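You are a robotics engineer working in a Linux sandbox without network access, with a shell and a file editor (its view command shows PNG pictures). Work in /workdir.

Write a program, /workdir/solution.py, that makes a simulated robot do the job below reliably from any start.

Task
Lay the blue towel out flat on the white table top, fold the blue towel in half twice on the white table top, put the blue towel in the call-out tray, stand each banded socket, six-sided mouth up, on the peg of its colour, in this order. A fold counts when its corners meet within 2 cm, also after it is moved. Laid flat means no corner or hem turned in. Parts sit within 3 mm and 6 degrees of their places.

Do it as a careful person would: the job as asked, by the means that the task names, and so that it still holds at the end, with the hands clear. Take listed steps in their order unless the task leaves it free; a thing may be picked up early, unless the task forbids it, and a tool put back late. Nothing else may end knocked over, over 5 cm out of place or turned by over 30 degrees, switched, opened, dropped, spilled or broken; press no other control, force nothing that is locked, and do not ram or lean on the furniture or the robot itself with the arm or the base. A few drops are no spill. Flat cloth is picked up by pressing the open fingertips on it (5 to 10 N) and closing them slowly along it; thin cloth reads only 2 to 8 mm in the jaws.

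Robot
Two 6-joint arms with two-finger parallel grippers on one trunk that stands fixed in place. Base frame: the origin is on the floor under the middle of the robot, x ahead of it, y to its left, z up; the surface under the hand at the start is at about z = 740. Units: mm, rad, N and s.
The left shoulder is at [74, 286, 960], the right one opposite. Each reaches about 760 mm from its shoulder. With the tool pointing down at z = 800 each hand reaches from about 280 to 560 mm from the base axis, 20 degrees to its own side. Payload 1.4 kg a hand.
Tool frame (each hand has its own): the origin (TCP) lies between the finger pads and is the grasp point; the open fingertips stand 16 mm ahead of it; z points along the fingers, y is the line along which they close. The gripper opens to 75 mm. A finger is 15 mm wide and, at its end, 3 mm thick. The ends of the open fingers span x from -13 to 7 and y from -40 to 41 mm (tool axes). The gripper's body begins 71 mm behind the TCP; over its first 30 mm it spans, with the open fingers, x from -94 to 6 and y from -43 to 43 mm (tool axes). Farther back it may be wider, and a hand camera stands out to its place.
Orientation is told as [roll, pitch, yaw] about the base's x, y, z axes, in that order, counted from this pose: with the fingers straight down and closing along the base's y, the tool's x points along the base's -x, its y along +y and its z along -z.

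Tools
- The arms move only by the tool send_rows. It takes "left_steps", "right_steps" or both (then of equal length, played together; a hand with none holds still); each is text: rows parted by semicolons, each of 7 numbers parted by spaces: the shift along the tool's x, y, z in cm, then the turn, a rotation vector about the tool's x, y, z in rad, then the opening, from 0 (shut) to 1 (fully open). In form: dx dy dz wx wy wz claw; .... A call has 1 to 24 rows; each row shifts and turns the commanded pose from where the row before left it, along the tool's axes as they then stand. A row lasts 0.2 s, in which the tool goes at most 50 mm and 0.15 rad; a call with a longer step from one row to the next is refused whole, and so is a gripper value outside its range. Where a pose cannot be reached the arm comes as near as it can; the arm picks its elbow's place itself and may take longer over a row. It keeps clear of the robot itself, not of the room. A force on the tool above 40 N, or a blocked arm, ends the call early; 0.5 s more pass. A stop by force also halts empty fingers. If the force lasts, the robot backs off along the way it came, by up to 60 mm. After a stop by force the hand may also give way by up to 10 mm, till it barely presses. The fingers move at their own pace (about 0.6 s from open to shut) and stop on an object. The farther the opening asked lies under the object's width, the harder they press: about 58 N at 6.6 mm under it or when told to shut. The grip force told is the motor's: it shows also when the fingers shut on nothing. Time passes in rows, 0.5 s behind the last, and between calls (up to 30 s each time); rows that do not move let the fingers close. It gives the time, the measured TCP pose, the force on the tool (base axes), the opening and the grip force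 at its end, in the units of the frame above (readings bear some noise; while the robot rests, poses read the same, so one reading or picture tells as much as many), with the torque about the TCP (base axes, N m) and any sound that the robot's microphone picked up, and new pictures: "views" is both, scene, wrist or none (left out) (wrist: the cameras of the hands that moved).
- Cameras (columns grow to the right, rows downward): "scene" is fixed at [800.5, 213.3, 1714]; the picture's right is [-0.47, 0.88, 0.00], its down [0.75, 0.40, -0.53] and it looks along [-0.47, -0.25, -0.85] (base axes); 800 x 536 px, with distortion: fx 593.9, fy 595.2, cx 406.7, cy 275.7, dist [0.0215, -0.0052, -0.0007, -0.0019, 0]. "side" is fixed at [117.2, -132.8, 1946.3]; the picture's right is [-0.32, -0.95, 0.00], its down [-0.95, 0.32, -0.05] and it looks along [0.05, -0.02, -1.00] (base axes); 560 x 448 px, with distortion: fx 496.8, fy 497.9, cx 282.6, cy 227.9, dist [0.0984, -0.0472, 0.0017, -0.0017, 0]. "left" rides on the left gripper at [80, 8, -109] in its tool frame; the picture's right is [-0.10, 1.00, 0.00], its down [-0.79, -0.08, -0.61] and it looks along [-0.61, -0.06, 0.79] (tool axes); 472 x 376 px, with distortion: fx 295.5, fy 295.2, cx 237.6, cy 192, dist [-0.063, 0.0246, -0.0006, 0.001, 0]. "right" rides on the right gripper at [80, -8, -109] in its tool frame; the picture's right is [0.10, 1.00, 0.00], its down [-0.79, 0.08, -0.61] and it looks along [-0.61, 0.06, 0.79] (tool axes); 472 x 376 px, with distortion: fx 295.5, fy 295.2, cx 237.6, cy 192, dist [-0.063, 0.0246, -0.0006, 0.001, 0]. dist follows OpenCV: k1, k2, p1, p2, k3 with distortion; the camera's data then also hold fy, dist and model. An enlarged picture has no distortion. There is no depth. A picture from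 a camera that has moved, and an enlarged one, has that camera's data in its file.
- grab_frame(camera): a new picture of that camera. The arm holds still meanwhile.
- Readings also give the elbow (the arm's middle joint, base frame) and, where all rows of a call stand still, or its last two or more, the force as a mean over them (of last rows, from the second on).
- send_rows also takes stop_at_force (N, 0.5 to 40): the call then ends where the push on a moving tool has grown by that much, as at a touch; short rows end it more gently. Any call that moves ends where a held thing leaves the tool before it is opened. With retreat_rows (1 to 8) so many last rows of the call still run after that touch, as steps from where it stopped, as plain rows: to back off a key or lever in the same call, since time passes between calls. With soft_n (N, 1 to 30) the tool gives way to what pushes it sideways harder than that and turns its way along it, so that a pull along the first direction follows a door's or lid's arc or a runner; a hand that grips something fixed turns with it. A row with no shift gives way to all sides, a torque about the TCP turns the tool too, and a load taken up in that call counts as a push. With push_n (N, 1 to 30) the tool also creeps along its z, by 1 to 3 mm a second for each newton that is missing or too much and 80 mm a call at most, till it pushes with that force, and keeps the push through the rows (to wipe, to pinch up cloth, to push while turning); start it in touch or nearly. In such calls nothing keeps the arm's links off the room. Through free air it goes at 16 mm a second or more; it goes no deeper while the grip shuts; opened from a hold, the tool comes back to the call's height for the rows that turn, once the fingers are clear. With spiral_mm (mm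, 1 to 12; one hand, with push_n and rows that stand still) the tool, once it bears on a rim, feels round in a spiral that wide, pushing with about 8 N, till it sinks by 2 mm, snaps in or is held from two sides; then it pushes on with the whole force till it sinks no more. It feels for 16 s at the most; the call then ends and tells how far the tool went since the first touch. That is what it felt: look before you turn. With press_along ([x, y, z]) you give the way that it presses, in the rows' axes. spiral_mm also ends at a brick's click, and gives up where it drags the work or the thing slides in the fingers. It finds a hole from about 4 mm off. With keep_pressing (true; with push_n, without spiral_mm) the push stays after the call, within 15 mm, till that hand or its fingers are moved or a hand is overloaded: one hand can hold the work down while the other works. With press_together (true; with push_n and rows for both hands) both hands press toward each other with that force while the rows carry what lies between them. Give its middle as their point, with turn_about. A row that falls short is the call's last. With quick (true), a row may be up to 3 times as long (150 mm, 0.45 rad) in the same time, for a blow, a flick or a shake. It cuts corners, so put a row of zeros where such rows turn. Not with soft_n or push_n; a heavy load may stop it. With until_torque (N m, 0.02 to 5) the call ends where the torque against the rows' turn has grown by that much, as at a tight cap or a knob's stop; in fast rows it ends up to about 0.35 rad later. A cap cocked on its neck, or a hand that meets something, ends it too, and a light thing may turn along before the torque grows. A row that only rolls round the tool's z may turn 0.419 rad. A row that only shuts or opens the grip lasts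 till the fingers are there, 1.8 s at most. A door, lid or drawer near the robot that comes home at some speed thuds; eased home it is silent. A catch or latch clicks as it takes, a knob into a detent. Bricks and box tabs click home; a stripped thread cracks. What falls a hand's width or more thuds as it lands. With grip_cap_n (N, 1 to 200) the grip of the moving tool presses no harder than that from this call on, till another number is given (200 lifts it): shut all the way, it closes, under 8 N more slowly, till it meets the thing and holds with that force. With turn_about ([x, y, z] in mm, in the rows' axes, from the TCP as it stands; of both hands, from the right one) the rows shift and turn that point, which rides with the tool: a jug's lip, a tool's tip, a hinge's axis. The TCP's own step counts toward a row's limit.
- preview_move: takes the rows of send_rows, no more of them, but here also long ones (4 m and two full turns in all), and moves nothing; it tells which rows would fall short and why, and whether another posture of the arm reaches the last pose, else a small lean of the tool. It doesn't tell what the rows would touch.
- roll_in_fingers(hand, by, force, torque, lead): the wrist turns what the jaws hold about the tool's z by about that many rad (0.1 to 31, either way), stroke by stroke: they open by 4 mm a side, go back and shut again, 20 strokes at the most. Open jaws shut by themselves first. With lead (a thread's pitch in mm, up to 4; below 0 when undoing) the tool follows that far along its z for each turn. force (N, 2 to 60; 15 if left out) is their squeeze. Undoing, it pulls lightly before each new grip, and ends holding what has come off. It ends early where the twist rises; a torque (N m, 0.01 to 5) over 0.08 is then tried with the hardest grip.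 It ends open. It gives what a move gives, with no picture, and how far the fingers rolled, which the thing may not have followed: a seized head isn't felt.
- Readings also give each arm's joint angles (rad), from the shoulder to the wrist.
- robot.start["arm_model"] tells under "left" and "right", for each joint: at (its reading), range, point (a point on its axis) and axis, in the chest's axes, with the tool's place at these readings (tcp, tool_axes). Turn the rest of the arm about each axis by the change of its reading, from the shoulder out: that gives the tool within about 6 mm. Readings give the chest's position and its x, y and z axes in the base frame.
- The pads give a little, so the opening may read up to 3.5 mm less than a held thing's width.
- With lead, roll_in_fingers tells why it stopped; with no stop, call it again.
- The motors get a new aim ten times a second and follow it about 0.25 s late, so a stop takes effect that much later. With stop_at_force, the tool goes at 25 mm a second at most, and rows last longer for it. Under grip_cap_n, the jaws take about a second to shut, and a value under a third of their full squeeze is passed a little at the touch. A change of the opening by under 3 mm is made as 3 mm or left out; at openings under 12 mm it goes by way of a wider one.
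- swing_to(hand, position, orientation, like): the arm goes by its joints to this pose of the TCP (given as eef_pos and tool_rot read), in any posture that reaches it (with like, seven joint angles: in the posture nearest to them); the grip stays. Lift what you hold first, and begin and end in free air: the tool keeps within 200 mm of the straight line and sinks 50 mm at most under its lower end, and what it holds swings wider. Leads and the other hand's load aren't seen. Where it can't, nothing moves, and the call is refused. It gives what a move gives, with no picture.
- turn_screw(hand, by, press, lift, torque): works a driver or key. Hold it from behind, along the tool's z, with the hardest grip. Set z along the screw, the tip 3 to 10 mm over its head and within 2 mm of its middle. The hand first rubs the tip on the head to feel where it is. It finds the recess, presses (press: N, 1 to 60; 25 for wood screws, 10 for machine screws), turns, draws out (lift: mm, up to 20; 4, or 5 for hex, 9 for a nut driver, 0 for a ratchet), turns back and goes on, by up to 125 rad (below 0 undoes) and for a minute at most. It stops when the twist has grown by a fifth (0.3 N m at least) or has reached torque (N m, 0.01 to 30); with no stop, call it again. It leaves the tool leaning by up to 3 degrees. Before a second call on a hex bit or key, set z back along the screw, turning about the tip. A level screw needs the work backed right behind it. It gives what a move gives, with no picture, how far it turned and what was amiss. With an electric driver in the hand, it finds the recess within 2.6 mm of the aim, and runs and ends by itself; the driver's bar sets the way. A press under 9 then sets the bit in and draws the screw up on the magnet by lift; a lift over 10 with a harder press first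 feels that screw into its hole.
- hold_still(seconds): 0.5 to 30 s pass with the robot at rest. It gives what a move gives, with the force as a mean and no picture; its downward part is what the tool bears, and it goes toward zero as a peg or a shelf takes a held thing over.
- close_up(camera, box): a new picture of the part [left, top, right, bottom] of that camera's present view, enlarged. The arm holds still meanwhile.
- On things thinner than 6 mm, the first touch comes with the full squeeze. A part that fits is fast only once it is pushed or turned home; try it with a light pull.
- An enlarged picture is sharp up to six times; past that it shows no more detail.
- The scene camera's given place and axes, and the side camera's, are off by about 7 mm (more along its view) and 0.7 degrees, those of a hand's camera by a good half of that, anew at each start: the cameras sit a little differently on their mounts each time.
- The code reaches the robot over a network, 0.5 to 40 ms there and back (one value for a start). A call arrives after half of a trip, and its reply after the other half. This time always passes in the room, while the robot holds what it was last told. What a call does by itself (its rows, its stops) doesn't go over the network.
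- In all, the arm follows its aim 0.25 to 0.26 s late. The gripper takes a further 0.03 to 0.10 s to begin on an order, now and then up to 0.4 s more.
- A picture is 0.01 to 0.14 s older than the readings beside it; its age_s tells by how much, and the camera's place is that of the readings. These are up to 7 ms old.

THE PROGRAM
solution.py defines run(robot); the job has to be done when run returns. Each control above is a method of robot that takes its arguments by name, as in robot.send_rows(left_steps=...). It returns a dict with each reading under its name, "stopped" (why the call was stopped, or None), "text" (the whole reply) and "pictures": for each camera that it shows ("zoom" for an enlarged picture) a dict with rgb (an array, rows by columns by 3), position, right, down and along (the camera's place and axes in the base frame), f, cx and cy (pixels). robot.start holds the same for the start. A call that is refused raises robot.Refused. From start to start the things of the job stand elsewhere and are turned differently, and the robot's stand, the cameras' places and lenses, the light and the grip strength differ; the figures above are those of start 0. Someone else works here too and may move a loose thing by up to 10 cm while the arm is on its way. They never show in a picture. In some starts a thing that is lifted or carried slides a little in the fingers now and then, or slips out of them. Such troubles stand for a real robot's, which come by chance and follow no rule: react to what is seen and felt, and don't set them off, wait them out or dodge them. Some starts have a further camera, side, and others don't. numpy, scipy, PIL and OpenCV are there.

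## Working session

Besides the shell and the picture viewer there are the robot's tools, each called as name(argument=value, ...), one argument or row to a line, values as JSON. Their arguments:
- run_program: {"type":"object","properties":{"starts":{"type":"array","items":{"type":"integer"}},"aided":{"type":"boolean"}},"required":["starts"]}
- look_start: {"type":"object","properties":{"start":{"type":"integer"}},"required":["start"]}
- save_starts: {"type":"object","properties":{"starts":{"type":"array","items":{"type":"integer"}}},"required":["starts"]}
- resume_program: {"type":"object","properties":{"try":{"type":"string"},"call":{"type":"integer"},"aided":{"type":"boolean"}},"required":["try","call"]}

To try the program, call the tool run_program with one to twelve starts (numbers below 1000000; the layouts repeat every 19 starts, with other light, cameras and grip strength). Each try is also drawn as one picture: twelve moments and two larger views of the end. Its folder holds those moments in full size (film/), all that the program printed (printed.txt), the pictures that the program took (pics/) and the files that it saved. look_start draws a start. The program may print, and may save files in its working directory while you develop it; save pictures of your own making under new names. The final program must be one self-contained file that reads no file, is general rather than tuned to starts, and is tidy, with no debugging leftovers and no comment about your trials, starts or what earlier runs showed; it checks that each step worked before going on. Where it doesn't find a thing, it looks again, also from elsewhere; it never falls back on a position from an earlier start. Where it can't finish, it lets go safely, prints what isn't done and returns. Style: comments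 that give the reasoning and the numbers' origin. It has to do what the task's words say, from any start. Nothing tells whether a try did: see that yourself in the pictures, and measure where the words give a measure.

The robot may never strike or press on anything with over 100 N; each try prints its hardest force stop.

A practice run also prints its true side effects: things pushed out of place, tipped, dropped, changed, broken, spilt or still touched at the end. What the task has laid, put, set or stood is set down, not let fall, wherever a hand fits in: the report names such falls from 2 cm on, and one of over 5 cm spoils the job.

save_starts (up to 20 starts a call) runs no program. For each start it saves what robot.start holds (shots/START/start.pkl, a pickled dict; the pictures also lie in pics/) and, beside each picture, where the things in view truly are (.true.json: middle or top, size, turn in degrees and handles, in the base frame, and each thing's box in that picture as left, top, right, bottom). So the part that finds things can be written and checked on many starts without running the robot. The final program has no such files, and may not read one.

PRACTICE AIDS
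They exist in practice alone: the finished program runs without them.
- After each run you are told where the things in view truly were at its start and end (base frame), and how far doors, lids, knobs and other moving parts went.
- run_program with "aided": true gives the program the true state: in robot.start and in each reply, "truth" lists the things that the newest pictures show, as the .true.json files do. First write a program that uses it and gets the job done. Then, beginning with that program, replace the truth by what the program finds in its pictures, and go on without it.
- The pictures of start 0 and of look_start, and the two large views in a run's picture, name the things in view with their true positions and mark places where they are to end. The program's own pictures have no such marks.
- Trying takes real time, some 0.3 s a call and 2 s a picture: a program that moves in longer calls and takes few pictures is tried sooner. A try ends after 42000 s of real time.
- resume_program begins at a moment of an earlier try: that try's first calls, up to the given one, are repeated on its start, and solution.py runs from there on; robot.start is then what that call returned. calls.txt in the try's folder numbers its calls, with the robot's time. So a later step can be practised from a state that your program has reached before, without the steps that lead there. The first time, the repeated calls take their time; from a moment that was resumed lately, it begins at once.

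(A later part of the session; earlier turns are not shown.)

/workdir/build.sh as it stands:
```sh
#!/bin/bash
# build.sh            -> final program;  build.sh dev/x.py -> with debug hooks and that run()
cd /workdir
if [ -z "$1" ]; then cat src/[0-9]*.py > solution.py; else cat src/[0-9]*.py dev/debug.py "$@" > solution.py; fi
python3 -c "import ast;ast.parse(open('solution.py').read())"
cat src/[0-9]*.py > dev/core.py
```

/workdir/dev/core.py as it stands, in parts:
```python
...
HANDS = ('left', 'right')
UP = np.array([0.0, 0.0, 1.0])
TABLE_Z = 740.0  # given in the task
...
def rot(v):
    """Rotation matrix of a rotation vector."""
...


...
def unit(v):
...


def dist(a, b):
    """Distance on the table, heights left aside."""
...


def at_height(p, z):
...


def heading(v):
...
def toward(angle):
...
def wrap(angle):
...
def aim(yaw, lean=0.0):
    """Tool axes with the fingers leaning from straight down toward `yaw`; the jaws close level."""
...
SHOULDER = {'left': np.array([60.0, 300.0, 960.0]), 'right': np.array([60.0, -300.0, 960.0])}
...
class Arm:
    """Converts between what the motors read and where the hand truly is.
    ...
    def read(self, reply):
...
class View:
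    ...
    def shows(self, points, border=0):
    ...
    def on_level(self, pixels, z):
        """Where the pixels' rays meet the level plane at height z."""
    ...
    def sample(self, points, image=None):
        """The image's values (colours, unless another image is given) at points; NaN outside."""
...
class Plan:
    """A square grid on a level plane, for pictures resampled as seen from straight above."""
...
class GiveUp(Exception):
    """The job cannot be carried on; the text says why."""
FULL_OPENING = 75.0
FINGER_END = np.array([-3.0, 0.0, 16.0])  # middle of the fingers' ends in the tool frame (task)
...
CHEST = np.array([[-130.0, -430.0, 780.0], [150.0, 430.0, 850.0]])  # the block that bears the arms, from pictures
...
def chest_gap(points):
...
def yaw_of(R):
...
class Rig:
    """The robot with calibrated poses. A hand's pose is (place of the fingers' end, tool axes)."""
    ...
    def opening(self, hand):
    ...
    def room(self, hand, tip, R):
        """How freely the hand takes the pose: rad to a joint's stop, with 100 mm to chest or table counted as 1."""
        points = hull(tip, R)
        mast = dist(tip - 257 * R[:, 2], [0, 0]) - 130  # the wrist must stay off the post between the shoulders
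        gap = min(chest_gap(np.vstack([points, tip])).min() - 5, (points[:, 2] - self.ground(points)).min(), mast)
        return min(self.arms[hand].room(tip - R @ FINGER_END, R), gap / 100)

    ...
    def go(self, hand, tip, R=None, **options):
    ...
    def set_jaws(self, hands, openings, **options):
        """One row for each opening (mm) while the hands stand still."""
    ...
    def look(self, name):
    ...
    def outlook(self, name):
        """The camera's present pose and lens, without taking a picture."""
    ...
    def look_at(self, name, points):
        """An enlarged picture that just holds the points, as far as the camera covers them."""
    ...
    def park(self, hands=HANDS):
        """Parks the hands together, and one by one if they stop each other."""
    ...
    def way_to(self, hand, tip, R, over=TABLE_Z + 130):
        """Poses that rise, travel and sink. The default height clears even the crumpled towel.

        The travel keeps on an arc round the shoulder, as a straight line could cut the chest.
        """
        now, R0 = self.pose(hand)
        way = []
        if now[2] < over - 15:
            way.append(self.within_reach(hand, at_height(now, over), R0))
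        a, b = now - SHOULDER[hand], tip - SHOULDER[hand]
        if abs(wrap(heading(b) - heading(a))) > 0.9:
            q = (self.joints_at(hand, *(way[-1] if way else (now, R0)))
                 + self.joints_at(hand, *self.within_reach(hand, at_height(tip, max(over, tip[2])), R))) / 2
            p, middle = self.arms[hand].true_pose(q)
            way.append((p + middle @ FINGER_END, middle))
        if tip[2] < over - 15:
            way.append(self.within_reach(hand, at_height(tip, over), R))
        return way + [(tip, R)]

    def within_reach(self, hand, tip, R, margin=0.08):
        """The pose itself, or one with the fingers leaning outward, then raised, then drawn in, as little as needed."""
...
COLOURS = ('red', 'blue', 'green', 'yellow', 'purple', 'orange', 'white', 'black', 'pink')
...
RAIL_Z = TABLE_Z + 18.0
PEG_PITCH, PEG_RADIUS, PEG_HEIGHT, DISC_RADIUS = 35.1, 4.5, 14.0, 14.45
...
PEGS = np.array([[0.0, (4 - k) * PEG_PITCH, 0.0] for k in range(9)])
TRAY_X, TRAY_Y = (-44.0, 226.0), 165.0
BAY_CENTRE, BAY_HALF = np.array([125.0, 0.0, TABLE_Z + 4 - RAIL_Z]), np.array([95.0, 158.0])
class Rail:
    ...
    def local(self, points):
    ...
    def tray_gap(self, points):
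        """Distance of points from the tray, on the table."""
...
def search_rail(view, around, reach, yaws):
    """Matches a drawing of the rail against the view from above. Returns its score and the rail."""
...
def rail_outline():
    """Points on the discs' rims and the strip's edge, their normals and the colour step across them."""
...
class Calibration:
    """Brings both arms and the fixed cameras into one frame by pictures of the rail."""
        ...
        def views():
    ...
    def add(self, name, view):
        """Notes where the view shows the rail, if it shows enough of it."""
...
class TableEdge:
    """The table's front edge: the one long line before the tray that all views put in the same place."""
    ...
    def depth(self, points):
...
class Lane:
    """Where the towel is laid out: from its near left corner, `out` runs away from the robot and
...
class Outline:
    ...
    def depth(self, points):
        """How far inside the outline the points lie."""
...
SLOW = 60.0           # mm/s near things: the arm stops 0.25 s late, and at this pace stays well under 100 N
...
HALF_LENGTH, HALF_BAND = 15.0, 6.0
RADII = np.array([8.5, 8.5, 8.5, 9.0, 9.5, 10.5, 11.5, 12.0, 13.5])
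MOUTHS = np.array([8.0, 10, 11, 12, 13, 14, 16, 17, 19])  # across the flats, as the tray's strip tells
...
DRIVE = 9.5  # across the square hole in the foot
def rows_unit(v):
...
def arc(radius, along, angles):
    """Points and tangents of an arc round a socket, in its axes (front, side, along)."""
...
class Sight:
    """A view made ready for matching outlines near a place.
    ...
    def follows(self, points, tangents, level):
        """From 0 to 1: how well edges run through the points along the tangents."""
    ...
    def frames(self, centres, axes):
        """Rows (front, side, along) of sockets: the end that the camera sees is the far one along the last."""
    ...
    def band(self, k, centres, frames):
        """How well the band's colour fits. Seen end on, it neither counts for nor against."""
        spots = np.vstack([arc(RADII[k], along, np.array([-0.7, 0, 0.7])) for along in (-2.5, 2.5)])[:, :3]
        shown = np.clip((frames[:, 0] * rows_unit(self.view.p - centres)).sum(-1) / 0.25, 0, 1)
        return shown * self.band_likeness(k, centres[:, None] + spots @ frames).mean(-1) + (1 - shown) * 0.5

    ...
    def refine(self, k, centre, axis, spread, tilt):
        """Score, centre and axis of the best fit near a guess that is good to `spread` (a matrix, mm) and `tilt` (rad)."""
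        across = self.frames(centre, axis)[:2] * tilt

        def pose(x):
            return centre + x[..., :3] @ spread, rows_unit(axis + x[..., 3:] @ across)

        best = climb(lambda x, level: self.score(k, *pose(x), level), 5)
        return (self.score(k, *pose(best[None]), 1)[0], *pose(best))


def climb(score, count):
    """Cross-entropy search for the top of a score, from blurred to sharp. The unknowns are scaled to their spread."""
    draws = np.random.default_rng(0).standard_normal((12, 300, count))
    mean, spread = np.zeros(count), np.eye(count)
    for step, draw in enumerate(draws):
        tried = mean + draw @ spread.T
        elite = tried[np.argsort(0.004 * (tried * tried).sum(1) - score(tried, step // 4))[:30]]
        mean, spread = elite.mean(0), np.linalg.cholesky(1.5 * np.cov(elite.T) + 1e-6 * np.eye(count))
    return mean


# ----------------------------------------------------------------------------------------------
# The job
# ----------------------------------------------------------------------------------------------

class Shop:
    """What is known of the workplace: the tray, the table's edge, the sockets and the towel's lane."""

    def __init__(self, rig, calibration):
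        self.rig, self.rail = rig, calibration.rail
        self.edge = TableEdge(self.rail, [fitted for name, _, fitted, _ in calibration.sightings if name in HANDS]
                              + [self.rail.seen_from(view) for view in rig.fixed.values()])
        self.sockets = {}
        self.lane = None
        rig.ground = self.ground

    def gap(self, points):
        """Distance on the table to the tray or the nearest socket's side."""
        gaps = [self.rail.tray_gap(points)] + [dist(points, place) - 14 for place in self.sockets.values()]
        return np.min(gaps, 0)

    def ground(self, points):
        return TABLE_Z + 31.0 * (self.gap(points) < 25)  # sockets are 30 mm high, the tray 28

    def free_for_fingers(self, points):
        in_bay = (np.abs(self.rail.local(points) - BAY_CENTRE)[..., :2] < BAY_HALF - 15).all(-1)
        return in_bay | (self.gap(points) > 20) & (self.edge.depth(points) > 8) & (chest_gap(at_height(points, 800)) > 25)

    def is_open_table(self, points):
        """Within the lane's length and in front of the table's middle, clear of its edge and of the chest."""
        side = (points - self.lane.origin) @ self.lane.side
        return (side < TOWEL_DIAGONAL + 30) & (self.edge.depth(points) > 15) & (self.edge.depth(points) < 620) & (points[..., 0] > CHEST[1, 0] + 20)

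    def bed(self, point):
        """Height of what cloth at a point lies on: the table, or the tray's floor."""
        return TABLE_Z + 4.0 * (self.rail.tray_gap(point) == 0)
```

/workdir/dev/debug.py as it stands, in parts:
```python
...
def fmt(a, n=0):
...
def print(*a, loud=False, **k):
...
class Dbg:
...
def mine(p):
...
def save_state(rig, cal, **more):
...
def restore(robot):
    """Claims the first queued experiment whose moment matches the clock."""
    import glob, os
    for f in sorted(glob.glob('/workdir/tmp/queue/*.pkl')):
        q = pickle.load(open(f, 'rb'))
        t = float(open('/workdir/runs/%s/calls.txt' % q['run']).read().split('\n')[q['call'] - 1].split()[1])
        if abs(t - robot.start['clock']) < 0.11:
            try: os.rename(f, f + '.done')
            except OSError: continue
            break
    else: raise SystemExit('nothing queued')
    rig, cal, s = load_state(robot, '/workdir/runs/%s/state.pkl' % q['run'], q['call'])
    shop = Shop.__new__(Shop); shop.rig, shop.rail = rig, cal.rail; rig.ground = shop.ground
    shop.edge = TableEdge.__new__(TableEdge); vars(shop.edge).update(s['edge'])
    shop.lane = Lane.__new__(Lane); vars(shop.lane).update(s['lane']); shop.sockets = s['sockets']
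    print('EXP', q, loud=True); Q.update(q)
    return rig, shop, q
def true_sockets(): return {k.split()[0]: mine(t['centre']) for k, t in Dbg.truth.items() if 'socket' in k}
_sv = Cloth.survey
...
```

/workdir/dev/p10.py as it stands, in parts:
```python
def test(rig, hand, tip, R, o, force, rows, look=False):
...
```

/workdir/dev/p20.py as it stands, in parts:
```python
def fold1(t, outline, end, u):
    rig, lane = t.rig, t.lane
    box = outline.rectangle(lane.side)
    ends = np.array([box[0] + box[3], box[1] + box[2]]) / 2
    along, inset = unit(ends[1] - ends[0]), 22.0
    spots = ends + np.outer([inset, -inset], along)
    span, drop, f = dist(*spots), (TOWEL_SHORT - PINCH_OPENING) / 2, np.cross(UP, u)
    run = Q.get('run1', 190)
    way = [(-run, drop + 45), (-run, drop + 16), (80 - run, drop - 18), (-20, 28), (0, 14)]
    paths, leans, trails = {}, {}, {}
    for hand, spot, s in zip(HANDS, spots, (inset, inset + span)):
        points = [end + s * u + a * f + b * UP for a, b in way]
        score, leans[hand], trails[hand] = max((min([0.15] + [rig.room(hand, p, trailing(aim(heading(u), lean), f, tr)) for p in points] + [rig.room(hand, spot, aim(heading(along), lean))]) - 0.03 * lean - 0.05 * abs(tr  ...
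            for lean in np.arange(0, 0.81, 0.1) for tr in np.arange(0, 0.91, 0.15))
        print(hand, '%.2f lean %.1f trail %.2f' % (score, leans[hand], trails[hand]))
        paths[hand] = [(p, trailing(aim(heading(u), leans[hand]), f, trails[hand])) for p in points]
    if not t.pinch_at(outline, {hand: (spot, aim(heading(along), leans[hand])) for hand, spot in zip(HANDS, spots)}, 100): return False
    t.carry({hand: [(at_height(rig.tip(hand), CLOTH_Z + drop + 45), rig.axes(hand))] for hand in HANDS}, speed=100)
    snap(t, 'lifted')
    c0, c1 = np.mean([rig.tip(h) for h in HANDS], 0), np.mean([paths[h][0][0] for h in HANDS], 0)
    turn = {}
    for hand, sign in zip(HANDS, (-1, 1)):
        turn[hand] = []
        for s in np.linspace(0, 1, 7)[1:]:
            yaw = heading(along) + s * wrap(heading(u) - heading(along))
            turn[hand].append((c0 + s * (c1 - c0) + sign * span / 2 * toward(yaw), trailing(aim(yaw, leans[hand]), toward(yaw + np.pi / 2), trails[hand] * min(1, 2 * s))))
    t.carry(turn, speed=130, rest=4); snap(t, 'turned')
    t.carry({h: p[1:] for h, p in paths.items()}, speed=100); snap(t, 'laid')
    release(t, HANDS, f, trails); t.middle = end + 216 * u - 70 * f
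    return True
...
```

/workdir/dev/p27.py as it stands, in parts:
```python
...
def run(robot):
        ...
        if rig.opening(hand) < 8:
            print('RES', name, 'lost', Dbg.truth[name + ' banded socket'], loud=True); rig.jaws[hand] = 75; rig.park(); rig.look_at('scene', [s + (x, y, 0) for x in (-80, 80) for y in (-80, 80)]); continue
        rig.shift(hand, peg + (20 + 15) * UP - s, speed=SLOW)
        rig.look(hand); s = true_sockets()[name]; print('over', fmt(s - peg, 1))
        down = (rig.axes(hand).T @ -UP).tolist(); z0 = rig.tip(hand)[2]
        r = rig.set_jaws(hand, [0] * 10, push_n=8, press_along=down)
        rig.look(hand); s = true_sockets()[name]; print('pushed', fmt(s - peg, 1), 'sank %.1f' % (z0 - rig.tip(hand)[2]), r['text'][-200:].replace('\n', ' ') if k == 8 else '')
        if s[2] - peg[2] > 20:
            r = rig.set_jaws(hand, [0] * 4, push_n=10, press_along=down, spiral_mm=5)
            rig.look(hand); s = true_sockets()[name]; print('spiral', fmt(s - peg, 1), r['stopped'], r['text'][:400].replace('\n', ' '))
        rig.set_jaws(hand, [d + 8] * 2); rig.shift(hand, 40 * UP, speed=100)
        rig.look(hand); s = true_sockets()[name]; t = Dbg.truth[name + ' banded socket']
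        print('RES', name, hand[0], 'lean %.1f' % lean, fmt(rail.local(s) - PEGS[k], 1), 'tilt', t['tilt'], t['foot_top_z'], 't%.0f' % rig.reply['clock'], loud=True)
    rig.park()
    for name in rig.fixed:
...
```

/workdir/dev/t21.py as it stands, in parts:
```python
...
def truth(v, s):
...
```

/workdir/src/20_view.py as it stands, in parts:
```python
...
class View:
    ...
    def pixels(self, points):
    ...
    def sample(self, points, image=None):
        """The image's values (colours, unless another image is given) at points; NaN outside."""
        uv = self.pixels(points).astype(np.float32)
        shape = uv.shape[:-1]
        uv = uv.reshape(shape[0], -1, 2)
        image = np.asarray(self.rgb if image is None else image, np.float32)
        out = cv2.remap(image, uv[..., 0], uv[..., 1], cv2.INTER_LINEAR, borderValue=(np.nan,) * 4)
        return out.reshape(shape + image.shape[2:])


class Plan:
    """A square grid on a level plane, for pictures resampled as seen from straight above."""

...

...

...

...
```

```bash
cd /workdir && python3 - <<'E'
import re
p='src/70_sight.py'; s=open(p).read()
s=s.replace("""        return np.clip((shade - 0.35) / 0.25, 0, 1) * np.clip(3 - saturation / 0.12, 0, 1) if COLOURS[k] == 'white' \\
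            else np.clip((0.5 - shade) / 0.2, 0, 1) * np.clip(3 - saturation / 0.2, 0, 1)
""","""        if COLOURS[k] == 'white':
            return np.clip((shade - 0.45) / 0.25, 0, 1) * np.clip(3 - saturation / 0.1, 0, 1)
        return np.clip((0.55 - shade) / 0.2, 0, 1) * np.clip(3 - saturation / 0.2, 0, 1)
""")
s=s.replace("""        shown = np.clip((frames[:, 0] * rows_unit(self.view.p - centres)).sum(-1) / 0.25, 0, 1)""","""        shown = np.clip(((frames[:, 0] * rows_unit(self.view.p - centres)).sum(-1) - 0.1) / 0.25, 0, 1)""")
s=s.replace("""        return (self.score(k, *pose(best[None]), 1)[0], *pose(best))
""","""        return (self.score(k, *pose(best[None]), 1)[0], *pose(best))

    def clutter(self, points):
        \"\"\"About 0 on the bare table and over 0.15 on a socket; NaN outside the picture.\"\"\"
        return self.view.sample(points[:, None], self.busy)[:, 0]

    def search(self, k, beds, axes, count):
        \"\"\"The best few fits of a socket that rests on one of the points `beds` along one of the axes.\"\"\"
        found = []
        for axis in axes:
            centres = beds + UP * resting_height(k, axis)
            centres = centres[self.clutter(centres) > 0.08]
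            for part in np.array_split(centres, len(centres) // 20000 + 1):  # cv2.remap takes 32767 rows at most
                part = part[self.band(k, part, self.frames(part, axis)) > 0.35] if len(part) else part
                if len(part):
                    scores = self.score(k, part, axis, 0)
                    found += [(scores[i], part[i], axis) for i in np.argsort(-scores)[:60]]
        best = []
        for _, centre, axis in sorted(found, key=lambda fit: -fit[0]):
            if len(best) < count and all(dist(centre, c) > 8 or abs(axis @ a) < 0.8 for c, a in best):
                best.append((centre, axis))
        return [self.refine(k, centre, axis, np.diag([2.0, 2, 2]), 0.03 if axis[2] > 0.9 else 0.15) for centre, axis in best]

    def mouth_direction(self, k, centre, axis):
        \"\"\"The axis, pointing to the six-sided end; the other end has a square hole.\"\"\"
        frame = self.frames(centre, axis)
        fits = []
        for sides, across in ((6, MOUTHS[k]), (4, DRIVE)):
            normals = np.linspace(0, 2 * np.pi, 24 * sides, endpoint=False)
            flats = arc(across / 2, HALF_LENGTH, normals).reshape(sides, 24, 1, 6).transpose(1, 0, 2, 3)
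            points = flats[..., :3] + flats[..., 3:] * np.linspace(-0.7, 0.7, 5)[:, None] * across / 2 * np.tan(np.pi / sides)
            tangents = np.broadcast_to(flats[..., 3:], points.shape)
            fits.append(self.follows(centre + points.reshape(24, -1, 3) @ frame, tangents.reshape(24, -1, 3) @ frame, 2).max())
        print('hex %.2f square %.2f' % tuple(fits))
        return frame[2] * (1 if fits[0] > fits[1] else -1)

    def fit_rail(self, rail, near, reach):
        \"\"\"Score and pose (shift, turn) of the rail as its discs within `reach` of a point show it.\"\"\"
        points, normals, _ = rail_outline()
        points, tangents = rail.place(points) - near, np.cross(UP, normals @ rail.R.T)
        shown = (dist(points, [0, 0]) < reach) & self.view.shows(points + near, 5)
        points, tangents, spread = points[shown], tangents[shown], np.array([4.0, 4.0, 3.0, 0.015])

        def score(x, level):
            x = x * spread
            return self.follows(near + x[:, None, :3] + points + x[:, 3:, None] * np.cross(UP, points), tangents, level)

        if shown.sum() < 20:
            return 0.0, np.zeros(3), 0.0
        best = climb(score, 4)
        return score(best[None], 1)[0], best[:3] * spread[:3], best[3] * spread[3]


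def resting_height(k, axis):
    \"\"\"Of a socket's middle over what it rests on.\"\"\"
    return HALF_LENGTH * abs(axis[2]) + RADII[k] * np.hypot(*axis[:2])
""")
open(p,'w').write(s)

p='src/30_rig.py'; s=open(p).read()
s=s.replace("""        gap = min(chest_gap(np.vstack([points, tip])).min() - 5, (points[:, 2] - self.ground(points)).min(), mast)""",
"""        shoulder = dist(points[points[:, 2] < 1050], SHOULDER[hand]).min(initial=200) - 75  # and the hand off its arm's foot
        gap = min(chest_gap(np.vstack([points, tip])).min() - 5, (points[:, 2] - self.ground(points)).min(), mast, shoulder)""")
s=s.replace("""            way.append((p + middle @ FINGER_END, middle))""","""            p = p + middle @ FINGER_END
            way.append(self.within_reach(hand, at_height(p, max(p[2], over)), middle))""")
open(p,'w').write(s)
E
cat > src/72_sockets.py <<'E'


# ----------------------------------------------------------------------------------------------
# Moving the sockets
# ----------------------------------------------------------------------------------------------

LYING = [toward(a) for a in np.radians(range(0, 180, 15))]
LEANS = np.arange(-0.7, 0.81, 0.1)  # beyond these the gripper's body or its camera meets the table
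CARRY_Z = RAIL_Z + 2 * HALF_LENGTH + 8  # a carried socket's foot passes over those on the pegs
FAIR_FIT = 0.25  # sockets score 0.3 to 0.7, other things less than this
TIPPING = 0.3    # rad; the slimmest socket rights itself from atan(8.5 / 15) = 0.5


class Sockets:
    """Sockets go by their place k in COLOURS. shop.sockets holds their middles, `mouths` their axes."""

    def __init__(self, shop):
        self.shop, self.rig = shop, shop.rig
        self.places, self.mouths = shop.sockets, {}
        self.sights, self.false_fits, self.seated = [], [], set()
        self.hand = None

    # Finding them

    def looks(self):
        """Batches of close-ups: the fixed cameras' of the tray and its surroundings, then the hands',
        then the fixed cameras' of the rest of the table."""
        rig, rail = self.rig, self.shop.rail

        def fixed(middles):
            tiles = [rail.place([(x + u, y + v, 0) for u in (-180, 180) for v in (-190, 190)]) for x, y in middles]
            return [Sight(rig.look_at(name, tile), tile.mean(0)) for name in rig.fixed for tile in tiles
                    if rig.outlook(name).shows(tile.mean(0))]

        yield fixed([(-70, 130), (-70, -220)])
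        for y in (170, 0, -170, -340):
            middle = rail.place([-70, y, 0])
            hand = min(HANDS, key=lambda hand: dist(middle, SHOULDER[hand]))
            yaw = heading(middle - SHOULDER[hand])
            self.use(hand)
            rig.move({hand: rig.way_to(hand, *rig.within_reach(hand, middle + 170 * UP, aim(yaw, 0.1)))}, speed=240, rest=1)
            yield [Sight(rig.look(hand), middle)]
        rig.park()
        yield fixed([(250, 130), (250, -220), (-70, -570), (250, -570)])

    def survey(self):
        """Finds the tray and all sockets anew, looking from more and more places while one is missing."""
        rig, shop = self.rig, self.shop
        rig.park()
        shop.follow_tray()
        beds = Plan(shop.rail.place([90, -200, 0]), 620, 2.0).points().reshape(-1, 3)
        beds = beds[(shop.edge.depth(beds) > 0) & (shop.edge.depth(beds) < 560)]
        beds = at_height(beds, shop.bed(beds))
        self.sights, fits, found = [], [], {}
        for batch in self.looks():
            self.sights += batch
            for axes in ([UP], LYING):
                for k in [k for k in range(9) if k not in found or found[k][0] < 1.6 * FAIR_FIT]:
                    near = beds[dist(beds, self.peg(k)) < 6] if k in self.seated and axes[0] is UP else beds
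                    fits += [(*self.weigh(k, fit, sight), k) for sight in batch
                             for fit in sight.search(k, near[sight.view.shows(near)], axes, 3)]
                found = self.assign(fits)
            if len(found) == 9:
                break
        for k, (score, centre, axis) in found.items():
            self.places[k], self.mouths[k] = centre, axis
        print('sockets', ' '.join('%s %.2f%s' % (COLOURS[k][:3], f[0], '' if abs(f[2][2]) > 0.9 else '_') for k, f in sorted(found.items()))); check_sockets(self)
        self.seated = {k for k in self.seated if k in found and dist(self.places[k], self.peg(k)) < 8}
        return found

    def weigh(self, k, fit, sight):
        """Averages a fit's score over the sights that show the place, giving most weight to its own."""
        score, centre, axis = fit
        if score < FAIR_FIT or any(j == k and dist(centre, place) < 12 for j, place in self.false_fits):
            return 0.0, centre, axis
        others = [other.refine(k, centre, axis, np.diag([2.5, 2.5, 2.5]), 0.03)[0] for other in self.sights
                  if other is not sight and other.view.shows(centre, 20)]
        return 0.7 * score + 0.3 * np.mean(others or [score]), centre, axis

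    @staticmethod
    def assign(fits):
        """The best fit of each colour such that no two stand in one place."""
        found = {}
        for score, centre, axis, k in sorted(fits, key=lambda fit: -fit[0]):
            if score > FAIR_FIT and k not in found and all(dist(centre, other[1]) > 15 for other in found.values()):
                found[k] = score, centre, axis
        return found

    def inspect(self, hand, k):
        """Updates a socket's pose from the hand's own camera. False if it is not where it was seen."""
        centre, axis = self.places[k], self.mouths[k]
        if not self.rig.outlook(hand).shows(centre, 10):
            return False
        sight = Sight(self.rig.look_at(hand, centre + 36 * np.vstack([np.eye(3), -np.eye(3)])), centre)
        beds = Plan(centre - UP * resting_height(k, axis), 18, 1.0).points().reshape(-1, 3)
        fits = sight.search(k, beds, [axis], 2)
        score, centre, axis = max((sight.refine(k, *fit[1:], np.diag([2.5, 2.5, 2.5]), 0.05) for fit in fits),
                                  key=lambda fit: fit[0], default=(0, centre, axis))
        rival = max(sight.refine(j, centre, axis, np.eye(3), 0.02)[0] for j in range(9) if j != k)
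        print('inspect', COLOURS[k], '%.2f rival %.2f' % (score, rival), 'moved', fmt(centre - self.places[k], 1), 'axis', fmt(axis, 2))
        if score < max(FAIR_FIT, rival):
            return False
        self.places[k], self.mouths[k] = centre, sight.mouth_direction(k, centre, axis)
        return True

    # Planning

    def peg(self, k):
        """Where the socket's middle belongs."""
        return self.shop.rail.place(PEGS[k]) + HALF_LENGTH * UP

    def obstacles(self, k):
        """Points on the tray's rim and on all other sockets and pegs."""
        ring = np.linspace(0, 2 * np.pi, 12, endpoint=False)
        rim = np.r_[np.linspace([TRAY_X[0], -TRAY_Y], [TRAY_X[1], -TRAY_Y], 55), np.linspace([TRAY_X[0], -TRAY_Y], [TRAY_X[0], TRAY_Y], 67)]
        rim = np.r_[rim, [sum(TRAY_X), 0] - rim] * 0.985  # the middle of the 5 mm thick wall
        points = [at_height(self.shop.rail.place(at_height(rim, 0)), TABLE_Z + 28)]
        points += [self.shop.rail.place(PEGS[j] + arc(PEG_RADIUS, PEG_HEIGHT, ring[::2])[:, :3]) for j in range(9) if j != k]
        for j in set(self.places) - {k}:
            axes = Rotation.align_vectors([self.mouths[j]], [UP])[0].as_matrix()
            points += [self.places[j] + arc(RADII[j], along, ring)[:, :3] @ axes.T for along in (-15, -5, 5, 15)]
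        return np.vstack(points)

    def grip(self, k, centre, axis, yaw, lean):
        """The hand's pose on a socket: on the upper part of a standing one, on the middle of a lying one."""
        R = aim(yaw, lean)
        if abs(axis[2]) > 0.9:
            return centre + 5 * UP + 9 * R[:, 2], R
        return centre + R[:, 2] * min(6, (RADII[k] - 2 - 7.5 * abs(np.sin(lean))) / np.cos(lean)), R  # a finger's corner stays 2 mm up

    def strain(self, hand, pose, opening, obstacles):
        """A cost that grows as the hand comes near its limits or its fingers near things; inf if they would touch."""
        tip, R = pose
        x, y, z = ((obstacles[dist(obstacles, tip) < 90] - tip) @ R).T
        back = np.maximum(-z, 0)  # the fingers are wedges: 15 by 3 mm at their ends, 30 by 26 at their roots
        beside = np.maximum(np.maximum(opening / 2 - np.abs(y), np.abs(y) - opening / 2 - 3 - 0.33 * back), 0)
        gap = np.linalg.norm([np.maximum(np.abs(x) - 8 - 0.1 * back, 0), beside, np.maximum(z, 0)], axis=0).min(initial=20)
        room = gap > 1.5 and min(self.rig.room(hand, tip + up * UP, R) for up in (0, 45))
        return 0.3 * max(10 - gap, 0) + 10 * max(0.2 - room, 0) if room > 0.04 else np.inf

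    def best_grip(self, hand, k, centre, axis, lean, spare, obstacles):
        """Cost and yaw of the easiest grip with that lean, the jaws `spare` mm wider than the socket."""
        bearing, best = heading(centre - SHOULDER[hand]), (np.inf, None)
        turns = np.arange(-1.8, 1.81, 0.15) if abs(axis[2]) > 0.9 else wrap(heading(axis) - bearing + np.array([0, np.pi]))
        for turn in sorted(turns, key=abs):
            if 0.5 * abs(turn) < best[0]:
                cost = self.strain(hand, self.grip(k, centre, axis, bearing + turn, lean), 2 * RADII[k] + spare, obstacles)
                best = min(best, (cost + 0.5 * abs(turn), bearing + turn), key=lambda choice: choice[0])
        return best

    def plan_move(self, k, start, goal):
        """(hand, yaw, lean) of the grip and (middle, yaw, lean) of the release for a standing socket, or None.
        It stays upright only if the lean is the same at both ends."""
        obstacles, best = self.obstacles(k), (np.inf, None)
        for lean in sorted(LEANS, key=abs):
            for hand in HANDS:
                cost = 2 * abs(lean) + 0.7 * (hand != self.hand)
                if cost < best[0]:
                    put = self.best_grip(hand, k, goal, UP, lean, 8, obstacles)
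                    pick = self.best_grip(hand, k, start, UP, lean, 14, obstacles) if cost + put[0] < best[0] else put
                    if cost + put[0] + pick[0] < best[0]:
                        best = cost + put[0] + pick[0], ((hand, pick[1], lean), (goal, put[1], lean))
        return best[1]

    def free_spots(self, k, near):
        """Places for a standing socket's middle on bare table, the nearest first."""
        shop = self.shop
        spots = shop.rail.place([(x, y, 0) for x in range(-220, 200, 25) for y in range(-520, 170, 25)])
        spots = at_height(spots, TABLE_Z)
        clutter = np.fmin.reduce([sight.clutter(spots) for sight in self.sights])
        free = (shop.edge.depth(spots) > 35) & (shop.rail.tray_gap(spots) > 35) & (spots[:, 0] > CHEST[1, 0] + 45) & (clutter < 0.05)
        for j in set(self.places) - {k}:
            free &= dist(spots, self.places[j]) > 48
        return sorted(spots[free] + HALF_LENGTH * UP, key=lambda spot: dist(spot, near))

    def plan_turn(self, k, allowed):
        """Like plan_move, for a socket that is not mouth up: gripped at one lean and released at another,
        it turns by up to 80 degrees. What that does not right is laid where the next turn has room."""
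        centre, mouth, obstacles, best = self.places[k], self.mouths[k], self.obstacles(k), (np.inf, None)
        spots = [spot for spot in self.free_spots(k, centre) if allowed(spot) and self.shop.edge.depth(spot) > 60]
        for hand in HANDS:
            picks = [(*self.best_grip(hand, k, centre, mouth, lean, 10, obstacles), lean) for lean in LEANS]
            picks = [pick for pick in picks if pick[0] < np.inf]
            places = ((spot, heading(spot - SHOULDER[hand]) + turn) for spot in spots for turn in (1.3, -1.3, 0.9, -0.9, 0.4, -0.4))
            place = picks and next(((spot, yaw) for spot, yaw in places if all(
                self.strain(hand, self.grip(k, spot - 6 * UP, toward(yaw), yaw, lean), 50, obstacles) < np.inf for lean in (0.7, -0.6, 0))), None)
            for cost, yaw, lean in picks if place else []:
                for last in LEANS[1:-1]:
                    tilt = np.arccos(np.clip(aim(0, last)[2] @ aim(yaw, lean).T @ mouth, -1, 1))
                    worth = cost + 0.5 * abs(last) + (8 * tilt if tilt < TIPPING else 10 + 8 * abs(tilt - np.pi / 2))
                    if worth < best[0] and min(tilt, abs(tilt - np.pi / 2)) < TIPPING:
                        best = worth, ((hand, yaw, lean), (*place, last))
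        return best[1]

    def plan(self, k, allowed):
        """The next move toward the peg, or, with `allowed`, to a spot that passes this test."""
        centre = self.places[k]
        if self.mouths[k][2] < 0.9:
            return self.plan_turn(k, allowed or (lambda spot: True))
        direct = not allowed and all(dist(place, self.peg(k)) > 22 for j, place in self.places.items() if j != k)
        plan = direct and self.plan_move(k, centre, self.peg(k))
        if plan:
            return plan
        for spot in [spot for spot in self.free_spots(k, centre if allowed else self.peg(k)) if not allowed or allowed(spot)][:40:2]:
            plan = self.plan_move(k, centre, spot)
            if plan and (not direct or self.plan_move(k, spot, self.peg(k))):
                return plan
        return None

    # Handling

    def use(self, hand):
        self.rig.park([other for other in HANDS if other != hand])
        self.hand = hand

    def hover(self, hand, k, yaw, lean):
        """Opens the hand over a socket and inspects it."""
        rig = self.rig
        self.use(hand)
        tip, R = self.grip(k, self.places[k], self.mouths[k], yaw, lean)
        pose = rig.within_reach(hand, at_height(tip, max(tip[2] + 45, CARRY_Z + 8)), R, 0.03)
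        rig.jaws[hand] = FULL_OPENING
        rig.move({hand: rig.way_to(hand, *pose, CARRY_Z + 25)}, speed=240, rest=1)
        return self.inspect(hand, k)

    def examine(self, k):
        """Looks along a socket that does not stand, so as to see into one of its ends."""
        centre, mouth, obstacles = self.places[k], self.mouths[k], self.obstacles(k)
        choices = [(cost + 3 * abs(lean - 0.2), hand, yaw, lean) for hand in HANDS for lean in LEANS[5:]
                   for cost, yaw in [self.best_grip(hand, k, centre + 45 * UP, mouth, lean, 10, obstacles)] if cost < np.inf]
        return bool(choices) and self.hover(min(choices)[1], k, *min(choices)[2:])

    def holds(self, k):
        return abs(self.rig.opening(self.hand) + 1.2 - 2 * RADII[k]) < 4  # the pads give by about 1.2 mm

    def move(self, k, allowed=None):
        """Makes one move with a socket. Tells whether that went as planned."""
        rig = self.rig
        if abs(self.mouths[k][2]) < 0.9 and not self.examine(k):
            self.false_fits.append((k, self.places[k]))
            return False
        self.mouths[k] = UP if abs(self.mouths[k][2]) > 0.9 else self.mouths[k]
        for _ in range(2):  # what the hand's camera shows may call for another grip
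            plan, seen = self.plan(k, allowed), (self.places[k], self.mouths[k])
            print('PLAN', COLOURS[k], plan and (plan[0][0], fmt(plan[0][1:], 2), fmt(plan[1][0]), fmt(plan[1][1:], 2)))
            if plan is None:
                return False
            (hand, yaw, lean), (goal, last_yaw, last_lean) = plan
            if not self.hover(hand, k, yaw, lean):
                self.false_fits.append((k, self.places[k]))
                return False
            if abs(seen[1][2]) < 0.9:  # the end was seen better before
                self.mouths[k] *= np.sign(self.mouths[k] @ seen[1])
                yaw += wrap(2 * (heading(self.mouths[k]) - yaw)) / 2
            if self.on_peg(k):
                self.seated.add(k)
                return True
            if dist(self.places[k], seen[0]) < 8 and self.mouths[k] @ seen[1] > 0.9:
                break
        else:
            return False
        centre, mouth = self.places[k], self.mouths[k]
        tip, R = self.grip(k, centre, mouth, yaw, lean)
        if not self.take(k, tip, R):
            return False
        held = (centre - rig.tip(hand)) @ rig.axes(hand) * [1, 0, 1], mouth @ R if mouth[2] < 0.9 else R[2]
        R = aim(last_yaw, last_lean)
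        del self.places[k]
        if dist(goal, self.peg(k)) < 1:
            return self.put_on_peg(k, held, R)
        return self.set_down(k, held, goal, R)

    def on_peg(self, k):
        """Caught on the peg's top, a socket would stand 14 mm higher."""
        return self.mouths[k][2] > 0.98 and dist(self.places[k], self.peg(k)) < 9 and self.places[k][2] < self.peg(k)[2] + 7

    def take(self, k, tip, R):
        rig, hand, obstacles = self.rig, self.hand, self.obstacles(k)
        spare = min((24, 19, 14, 10), key=lambda spare: self.strain(hand, (tip, R), 2 * RADII[k] + spare, obstacles) - spare / 20)
        rig.jaws[hand] = 2 * RADII[k] + spare
        if not (rig.go(hand, tip + 28 * UP, R, speed=100, rest=1)['stopped'] or rig.go(hand, tip, R, speed=SLOW)['stopped']) \
                and np.linalg.norm(rig.tip(hand) - tip) < 6:
            rig.set_jaws(hand, [0] * 3)
            if self.holds(k):
                return True
        self.release(k)
        return False

    def release(self, k):
        rig, hand = self.rig, self.hand
        rig.set_jaws(hand, 2 * RADII[k] + np.array([0, 3, 8, 8]))
        rig.go(hand, at_height(rig.tip(hand), max(rig.tip(hand)[2] + 45, CARRY_Z + 8)), speed=100, rest=1)

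    def carry(self, k, held, over, R):
        """Carries the socket to over a place. If it slips out, the survey will tell where it went."""
        rig, hand = self.rig, self.hand
        tip = at_height(over, CARRY_Z + HALF_LENGTH) - R @ held[0]
        rig.move({hand: rig.way_to(hand, tip, R, tip[2])}, speed=120, rest=1)
        if not self.holds(k):
            print('SLIP', COLOURS[k], fmt(rig.tip(hand)))
            self.release(k)
        return self.holds(k) and rig.jaws[hand] == 0

    def press_down(self, force, rows, **options):
        self.rig.set_jaws(self.hand, [0] * rows, push_n=force, press_along=(self.rig.axes(self.hand).T @ -UP).tolist(), **options)

    def see_held(self, k, held, also=()):
        """A sight of the socket in the fingers, and its pose there, where it may have slid."""
        tip, R = self.rig.pose(self.hand)
        centre = tip + R @ held[0]
        sight = Sight(self.rig.look_at(self.hand, np.vstack([centre + 28 * np.vstack([np.eye(3), -np.eye(3)]), *also])), centre)
        fits = [sight.refine(k, centre + slid * UP, R @ held[1], np.diag([3.0, 0.7, 3.0]) @ R.T, 0.06) for slid in (0, -7)]
        score, centre, axis = max(fits, key=lambda fit: fit[0])
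        print('held %.2f' % score, fmt((centre - tip) @ R - held[0], 1), fmt(axis, 2))
        return sight, ((centre - tip) @ R, axis @ R) if score > 0.6 * FAIR_FIT else held

    def set_down(self, k, held, goal, R):
        rig, hand = self.rig, self.hand
        if not self.carry(k, held, goal, R):
            return False
        _, held = self.see_held(k, held)
        axis = R @ held[1]
        rig.go(hand, at_height(goal, TABLE_Z + resting_height(k, axis) + 6) - R @ held[0], R, speed=SLOW)
        self.press_down(2.0, 7)
        self.release(k)
        self.mouths[k] = UP if abs(axis[2]) > 0.8 else unit(at_height(axis, 0))
        self.places[k] = at_height(goal, TABLE_Z + resting_height(k, self.mouths[k]))
        return self.inspect(hand, k)

    def put_on_peg(self, k, held, R):
        """Lines the socket up with its peg in one picture of both, and pushes it home."""
        rig, hand, rail = self.rig, self.hand, self.shop.rail
        peg = rail.place(PEGS[k])
        for _ in range(3):
            if not self.carry(k, held, peg, R):
                return False
            sight, held = self.see_held(k, held, [peg + way * 55 * rail.R[:, 1] + 20 * side * rail.R[:, 0] for way in (-1, 1) for side in (-1, 1)])
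            score, shift, _ = sight.fit_rail(rail, peg, 60)
            tip, seen = rig.pose(hand)
            print('rail %.2f' % score, fmt(shift, 1)); check_held(k, peg + shift - (tip + seen @ held[0] - HALF_LENGTH * seen @ held[1]))
            if score < 0.15 or (seen @ held[1])[2] < 0.97:  # the tray has been moved, or the socket has turned in the fingers
                break
            home = peg + shift - seen @ (held[0] - HALF_LENGTH * held[1])
            rig.go(hand, home + (PEG_HEIGHT + 4) * UP, seen, speed=SLOW)
            for options in ({}, {'spiral_mm': 5}):
                self.press_down(8.0, 4 if options else 11, **options)
                print('pressed', fmt(rig.tip(hand) - home, 1), options)
                if self.holds(k) and rig.tip(hand)[2] < home[2] + 6:
                    self.release(k)
                    self.places[k], self.mouths[k] = self.peg(k), UP
                    if self.inspect(hand, k) and self.on_peg(k):
                        self.seated.add(k)
                    return k in self.seated
        for spot in self.free_spots(k, peg):
            cost, yaw = self.best_grip(hand, k, spot, UP, np.arcsin(R[:, 2] @ toward(yaw_of(R))), 8, self.obstacles(k))
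            if cost < np.inf:
                self.set_down(k, held, spot, rot([0, 0, yaw - yaw_of(R)]) @ R)
                break
        return False

    # The two uses

    def clear(self, in_the_way):
        """Moves aside the sockets whose places pass a test."""
        for _ in range(12):
            blocking = [k for k, place in self.places.items() if in_the_way(place)]
            if not blocking:
                return
            if not self.move(blocking[0], lambda spot: not in_the_way(spot, 15)):
                self.survey()

    def stand_all(self):
        """From the pink end on, as the wide sockets leave the fingers least room."""
        found, tries = self.survey(), np.zeros(9)
        while len(self.seated) < 9:
            waiting = [k for k in range(8, -1, -1) if k not in self.seated and k in found and k in self.places and tries[k] < 7]
            if self.shop.out_of_time() or not waiting:
                raise GiveUp('not on their pegs: ' + ', '.join(COLOURS[k] for k in range(9) if k not in self.seated))
            k = min(waiting, key=lambda k: tries[k] // 2)
            tries[k] += 1
            if not self.move(k) or len(self.seated) == 9 and tries.max() < 7 and tries[k] == 1:
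                found = self.survey()
E
python3 - <<'E'
p='/workdir/src/80_job.py'; s=open(p).read()
s=s.replace("""    def ground(self, points):
        return TABLE_Z + 31.0 * (self.gap(points) < 25)  # sockets are 30 mm high, the tray 28
""","""    def ground(self, points):
        \"\"\"Height of what stands near the points.\"\"\"
        heights = [np.where(self.rail.tray_gap(points) < 25, RAIL_Z + PEG_HEIGHT - 1, TABLE_Z)]
        heights += [np.where(dist(points, place) < 39, place[2] + HALF_LENGTH + 1, TABLE_Z) for place in self.sockets.values()]
        return np.max(heights, 0)

    def out_of_time(self):
        return self.rig.reply['clock'] > TIME_LIMIT

    def follow_tray(self):
        \"\"\"Checks in the fixed cameras whether the tray has been moved, and notes its new place if so.\"\"\"
        rail, fits = self.rail, []
        for name in self.rig.fixed:
            view = self.rig.look_at(name, rail.place([(x, y, 0) for x in (-140, 120) for y in (-260, 260)]))
            score, found = search_rail(view, rail.origin, 120, rail.yaw + np.radians(np.arange(-30, 31, 3)))
            fit, shift, turn = Sight(view, found.origin).fit_rail(found, found.origin, 200)
            print('tray', name, '%.2f %.2f' % (score, fit), fmt(found.origin + shift - rail.origin, 1), '%.3f' % (found.yaw + turn - rail.yaw))
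            if score > 0.2 and fit > 0.2:
                fits.append((fit, Rail(*(found.origin + shift)[:2], found.yaw + turn)))
        if fits and all(dist(found.place(PEGS), rail.place(PEGS)).max() > 6 for _, found in fits):
            self.rail = max(fits, key=lambda fit: fit[0])[1]
""")
s=s.replace("""    def bed(self, point):
        \"\"\"Height of what cloth at a point lies on: the table, or the tray's floor.\"\"\"
        return TABLE_Z + 4.0 * (self.rail.tray_gap(point) == 0)""","""    def bed(self, points):
        \"\"\"Height of what a thing at the points rests on: the table, the rail, or the bay's floor and what is in it.\"\"\"
        on_rail = self.rail.local(points)[..., 0] < BAY_CENTRE[0] - BAY_HALF[0]
        return np.where(self.rail.tray_gap(points) > 0, TABLE_Z, np.where(on_rail, RAIL_Z, TABLE_Z + 4 + self.bay_filling))""")
s=s.replace("""        self.lane = None
""","""        self.lane = None
        self.bay_filling = 0.0
""")
s=s.replace("""class Shop:""","""TIME_LIMIT = 3000.0


class Shop:""")
open(p,'w').write(s)
p='/workdir/dev/debug.py'; s=open(p).read()
s=s.replace("def true_sockets(): return {k.split()[0]: mine(t['centre']) for k, t in Dbg.truth.items() if 'socket' in k}",
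"""def true_sockets(): return {COLOURS.index(k.split()[0]): mine(t['centre']) for k, t in Dbg.truth.items() if 'socket' in k}
def check_sockets(s):
    if not Dbg.truth: return
    T = true_sockets()
    print('   err', ' '.join('%s %s t%d' % (COLOURS[k][:3], fmt(s.places[k] - T[k]) if k in s.places else 'MISSING', Dbg.truth[COLOURS[k] + ' banded socket']['tilt']) for k in T if k not in s.places or np.linalg.norm(s.places[k] - T[k]) > 5 or Dbg.truth[COLOURS[k] + ' banded socket']['tilt'] > 5))
def check_held(k, move):
    if Dbg.truth: print('   would end off by', fmt(true_sockets()[k] + move - Dbg.cal.rail.place(PEGS[k]) - 15 * UP, 1))""")
s=s.replace("shop.sockets = s['sockets']\n","shop.sockets = {COLOURS.index(k) if isinstance(k, str) else k: p for k, p in s['sockets'].items()}; shop.bay_filling = 0.0\n")
open(p,'w').write(s)
E
cat > dev/p28.py <<'E'
def report(shop):
    for k, p in sorted(true_sockets().items()):
        t = Dbg.truth[COLOURS[k] + ' banded socket']; e = p - Dbg.cal.rail.place(PEGS[k]) - 15 * UP
        if np.linalg.norm(e) > 3.5 or t['tilt'] > 3: print('RES', COLOURS[k], fmt(e), t['tilt'], loud=True)
    print('RES end t%.0f' % shop.rig.reply['clock'], 'cpu %.0f' % time.process_time(), loud=True)
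def run(robot):
    global TIME_LIMIT
    TIME_LIMIT = 600
    rig = Rig(robot); cal = Calibration(rig); Dbg.verbose = False
    cal.run(); shop = Shop(rig, cal); S = Sockets(shop)
    shop.lane = Lane(shop.rail, shop.edge, [])
    save_state(rig, cal, edge=vars(shop.edge), lane=vars(shop.lane), sockets=shop.sockets); print('calibrated at', Dbg.n)
    Dbg.verbose = True
    try: S.stand_all()
    except GiveUp as e: print(e, loud=True)
    report(shop)
E
./build.sh dev/p28.py; cd dev; cat > t23.py <<'E'
from t21 import *
import core, time, builtins
core.fmt = fmt; core.check_sockets = lambda s: None
def world(run):
    V = views(run); s = pickle.load(open('/workdir/runs/%s/state.pkl' % run, 'rb'))
    rig = Rig.__new__(Rig); rig.arms = {}
    for h in HANDS:
        a = Arm.__new__(Arm); a.hand = h; a.error, a.mount = s['arms'][h]; rig.arms[h] = a
    shop = Shop.__new__(Shop); shop.rig, shop.rail = rig, Rail(*s['rail']); rig.ground = shop.ground; shop.bay_filling = 0
    shop.edge = TableEdge.__new__(TableEdge); vars(shop.edge).update(s['edge']); shop.sockets = {}
    rig.park = lambda *a: None; shop.follow_tray = lambda: None
    return V, s, shop
if __name__ == '__main__':
  for run in ('059_start0', '059_start3', '059_start5', '059_start11'):
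    V, s, shop = world(run); S = Sockets(shop)
    first = [v for v in V.values() if v.name in ('scene', 'side') and 25 < v.n < 42]
    for v in first: v.p = v.p + 4 * UP
    S.looks = lambda: iter([[Sight(v, v.on_level(v.size / 2, 750.)) for v in first]])
    t = time.time(); S.survey(); T = truth(first[-1], s); print(run, '%.1f s' % (time.time() - t), [fmt(S.places[k] - T[COLOURS[k]]) for k in sorted(S.places)])
    t = time.time()
    for k in range(8, -1, -1):
        p = S.plan(k, None); print('  ', COLOURS[k][:3], p and (p[0][0][0] + fmt(p[0][1:], 1) + fmt(p[1][1], 1) + ('' if dist(p[1][0], S.peg(k)) < 1 else ' RELAY')), end=''); S.places[k] = S.peg(k)
    print('  %.1f s' % (time.time() - t), len(S.free_spots(0, [0, 0])))
E
python3 t23.py
```

```text
Traceback (most recent call last):
  File "/workdir/dev/t23.py", line 19, in <module>
    t = time.time(); S.survey(); T = truth(first[-1], s); print(run, '%.1f s' % (time.time() - t), [fmt(S.places[k] - T[COLOURS[k]]) for k in sorted(S.places)])
                     ~~~~~~~~^^
  File "/workdir/dev/core.py", line 1856, in survey
    for fit in sight.search(k, near[sight.view.shows(near)], axes, 3)]
               ~~~~~~~~~~~~^^^^^^^^^^^^^^^^^^^^^^^^^^^^^^^^^^^^^^^^^^
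  File "/workdir/dev/core.py", line 1740, in search
    centres = centres[self.clutter(centres) > 0.08]
                      ~~~~~~~~~~~~^^^^^^^^^
  File "/workdir/dev/core.py", line 1733, in clutter
    return self.view.sample(points[:, None], self.busy)[:, 0]
           ~~~~~~~~~~~~~~~~^^^^^^^^^^^^^^^^^^^^^^^^^^^^
  File "/workdir/dev/core.py", line 209, in sample
    out = cv2.remap(image, uv[..., 0], uv[..., 1], cv2.INTER_LINEAR, borderValue=(np.nan,) * 4)
cv2.error: OpenCV(4.12.0) /io/opencv/modules/imgproc/src/imgwarp.cpp:1713: error: (-215:Assertion failed) dst.cols < SHRT_MAX && dst.rows < SHRT_MAX && src.cols < SHRT_MAX && src.rows < SHRT_MAX in function 'remap'
```

```bash
cd /workdir && python3 - <<'E'
p='src/20_view.py'; s=open(p).read()
old=s[s.index("        uv = self.pixels(points).astype(np.float32)\n        shape"):s.index("class Plan:")]
new='''        uv = self.pixels(points).astype(np.float32)
        count = uv.size // 2
        grid = np.pad(uv.reshape(-1, 2), ((0, 1000 - count % 1000), (0, 0))).reshape(-1, 1000, 2)  # remap wants a picture's shape
        image = np.asarray(self.rgb if image is None else image, np.float32)
        out = cv2.remap(image, grid, None, cv2.INTER_LINEAR, borderValue=(np.nan,) * 4)
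        return out.reshape((-1,) + image.shape[2:])[:count].reshape(uv.shape[:-1] + image.shape[2:])


'''
s=s.replace(old,new); open(p,'w').write(s)
p='src/70_sight.py'; s=open(p).read()
s=s.replace("return self.view.sample(points[:, None], self.busy)[:, 0]","return self.view.sample(points, self.busy)")
s=s.replace("""            for part in np.array_split(centres, len(centres) // 20000 + 1):  # cv2.remap takes 32767 rows at most
                part = part[self.band(k, part, self.frames(part, axis)) > 0.35] if len(part) else part
                if len(part):
                    scores = self.score(k, part, axis, 0)
                    found += [(scores[i], part[i], axis) for i in np.argsort(-scores)[:60]]
""","""            if len(centres):
                centres = centres[self.band(k, centres, self.frames(centres, axis)) > 0.35]
                scores = self.score(k, centres, axis, 0) if len(centres) else np.zeros(0)
                found += [(scores[i], centres[i], axis) for i in np.argsort(-scores)[:60]]
""")
open(p,'w').write(s)
E
./build.sh dev/p28.py; cd dev; python3 t23.py
```

```text
sockets red 0.55 blu 0.59 gre 0.55 yel 0.52 pur 0.47 ora 0.55 whi 0.56 bla 0.61 pin 0.50
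059_start0 9.2 s ['[0,1,0]', '[0,0,0]', '[-1,0,0]', '[0,0,1]', '[0,-1,0]', '[-1,-1,-1]', '[-1,0,-1]', '[-1,-1,-1]', '[-1,-1,-1]']
   pin r[0.1,-0.3]1.4   bla r[1.1,-0.0]1.2   whi r[1.1,-0.0]1.3   ora l[-0.9,-0.0]-1.2   pur l[-0.2,-0.3]-1.4   yel l[-1.1,-0.0]-1.0   gre l[-1.0,-0.0]-1.1   blu l[-0.9,-0.0]-1.0   red l[-0.1,-0.2]-1.5  1.8 s 62
sockets red 0.51 blu 0.49 gre 0.42 yel 0.46 pur 0.48 ora 0.45 whi 0.50 bla 0.46 pin 0.30
059_start3 11.5 s ['[-1,1,0]', '[-1,1,0]', '[-1,1,0]', '[-1,1,0]', '[0,1,0]', '[-1,1,-1]', '[-1,0,-1]', '[-1,1,0]', '[0,1,0]']
   pin l[-0.3,0.7]0.3   bla l[-0.4,0.7]-1.7   whi l[0.4,0.7]-1.7   ora l[-0.2,0.6]-1.3   pur r[0.8,0.6]0.9   yel l[-0.5,0.7]-1.2   gre l[-0.7,0.8]-1.1   blu l[-0.7,0.7]-0.8   red l[-0.8,0.8]-0.7  4.1 s 50
sockets red 0.64 blu 0.62 gre 0.48 yel 0.60 pur 0.60 ora 0.54 whi 0.49 bla 0.61 pin 0.42
059_start5 7.4 s ['[-1,1,0]', '[-1,1,-1]', '[0,0,0]', '[-4,-1,-4]', '[1,1,0]', '[0,0,-1]', '[0,1,0]', '[-1,2,3]', '[-2,0,-1]']
   pin l[-0.2,0.6]-1.0   bla r[0.6,0.1]0.5   whi r[0.6,0.2]0.5   ora l[-0.4,0.7]-1.1   pur r[0.7,0.5]0.7   yel r[0.6,0.6]0.8   gre l[-0.3,0.8]-0.6   blu l[-0.6,0.8]-0.7   red None  19.2 s 44
sockets red 0.59 blu 0.59 gre 0.52 yel 0.58 pur 0.49 ora 0.51 whi 0.53 bla 0.53 pin 0.49
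059_start11 7.2 s ['[-1,0,0]', '[0,0,0]', '[-1,0,0]', '[-1,-1,0]', '[0,0,0]', '[-1,1,-1]', '[-1,-1,0]', '[-1,0,0]', '[-1,-1,-1]']
   pin l[1.0,-0.0]-1.4   bla l[0.6,-0.0]-1.3   whi l[0.9,-0.1]1.1   ora l[1.1,-0.0]1.2   pur l[-0.5,-0.2]1.0   yel l[0.8,-0.0]1.0   gre l[0.7,-0.0]1.1   blu l[0.0,-0.5]1.6   red l[0.4,-0.4]1.5  2.0 s 34
```

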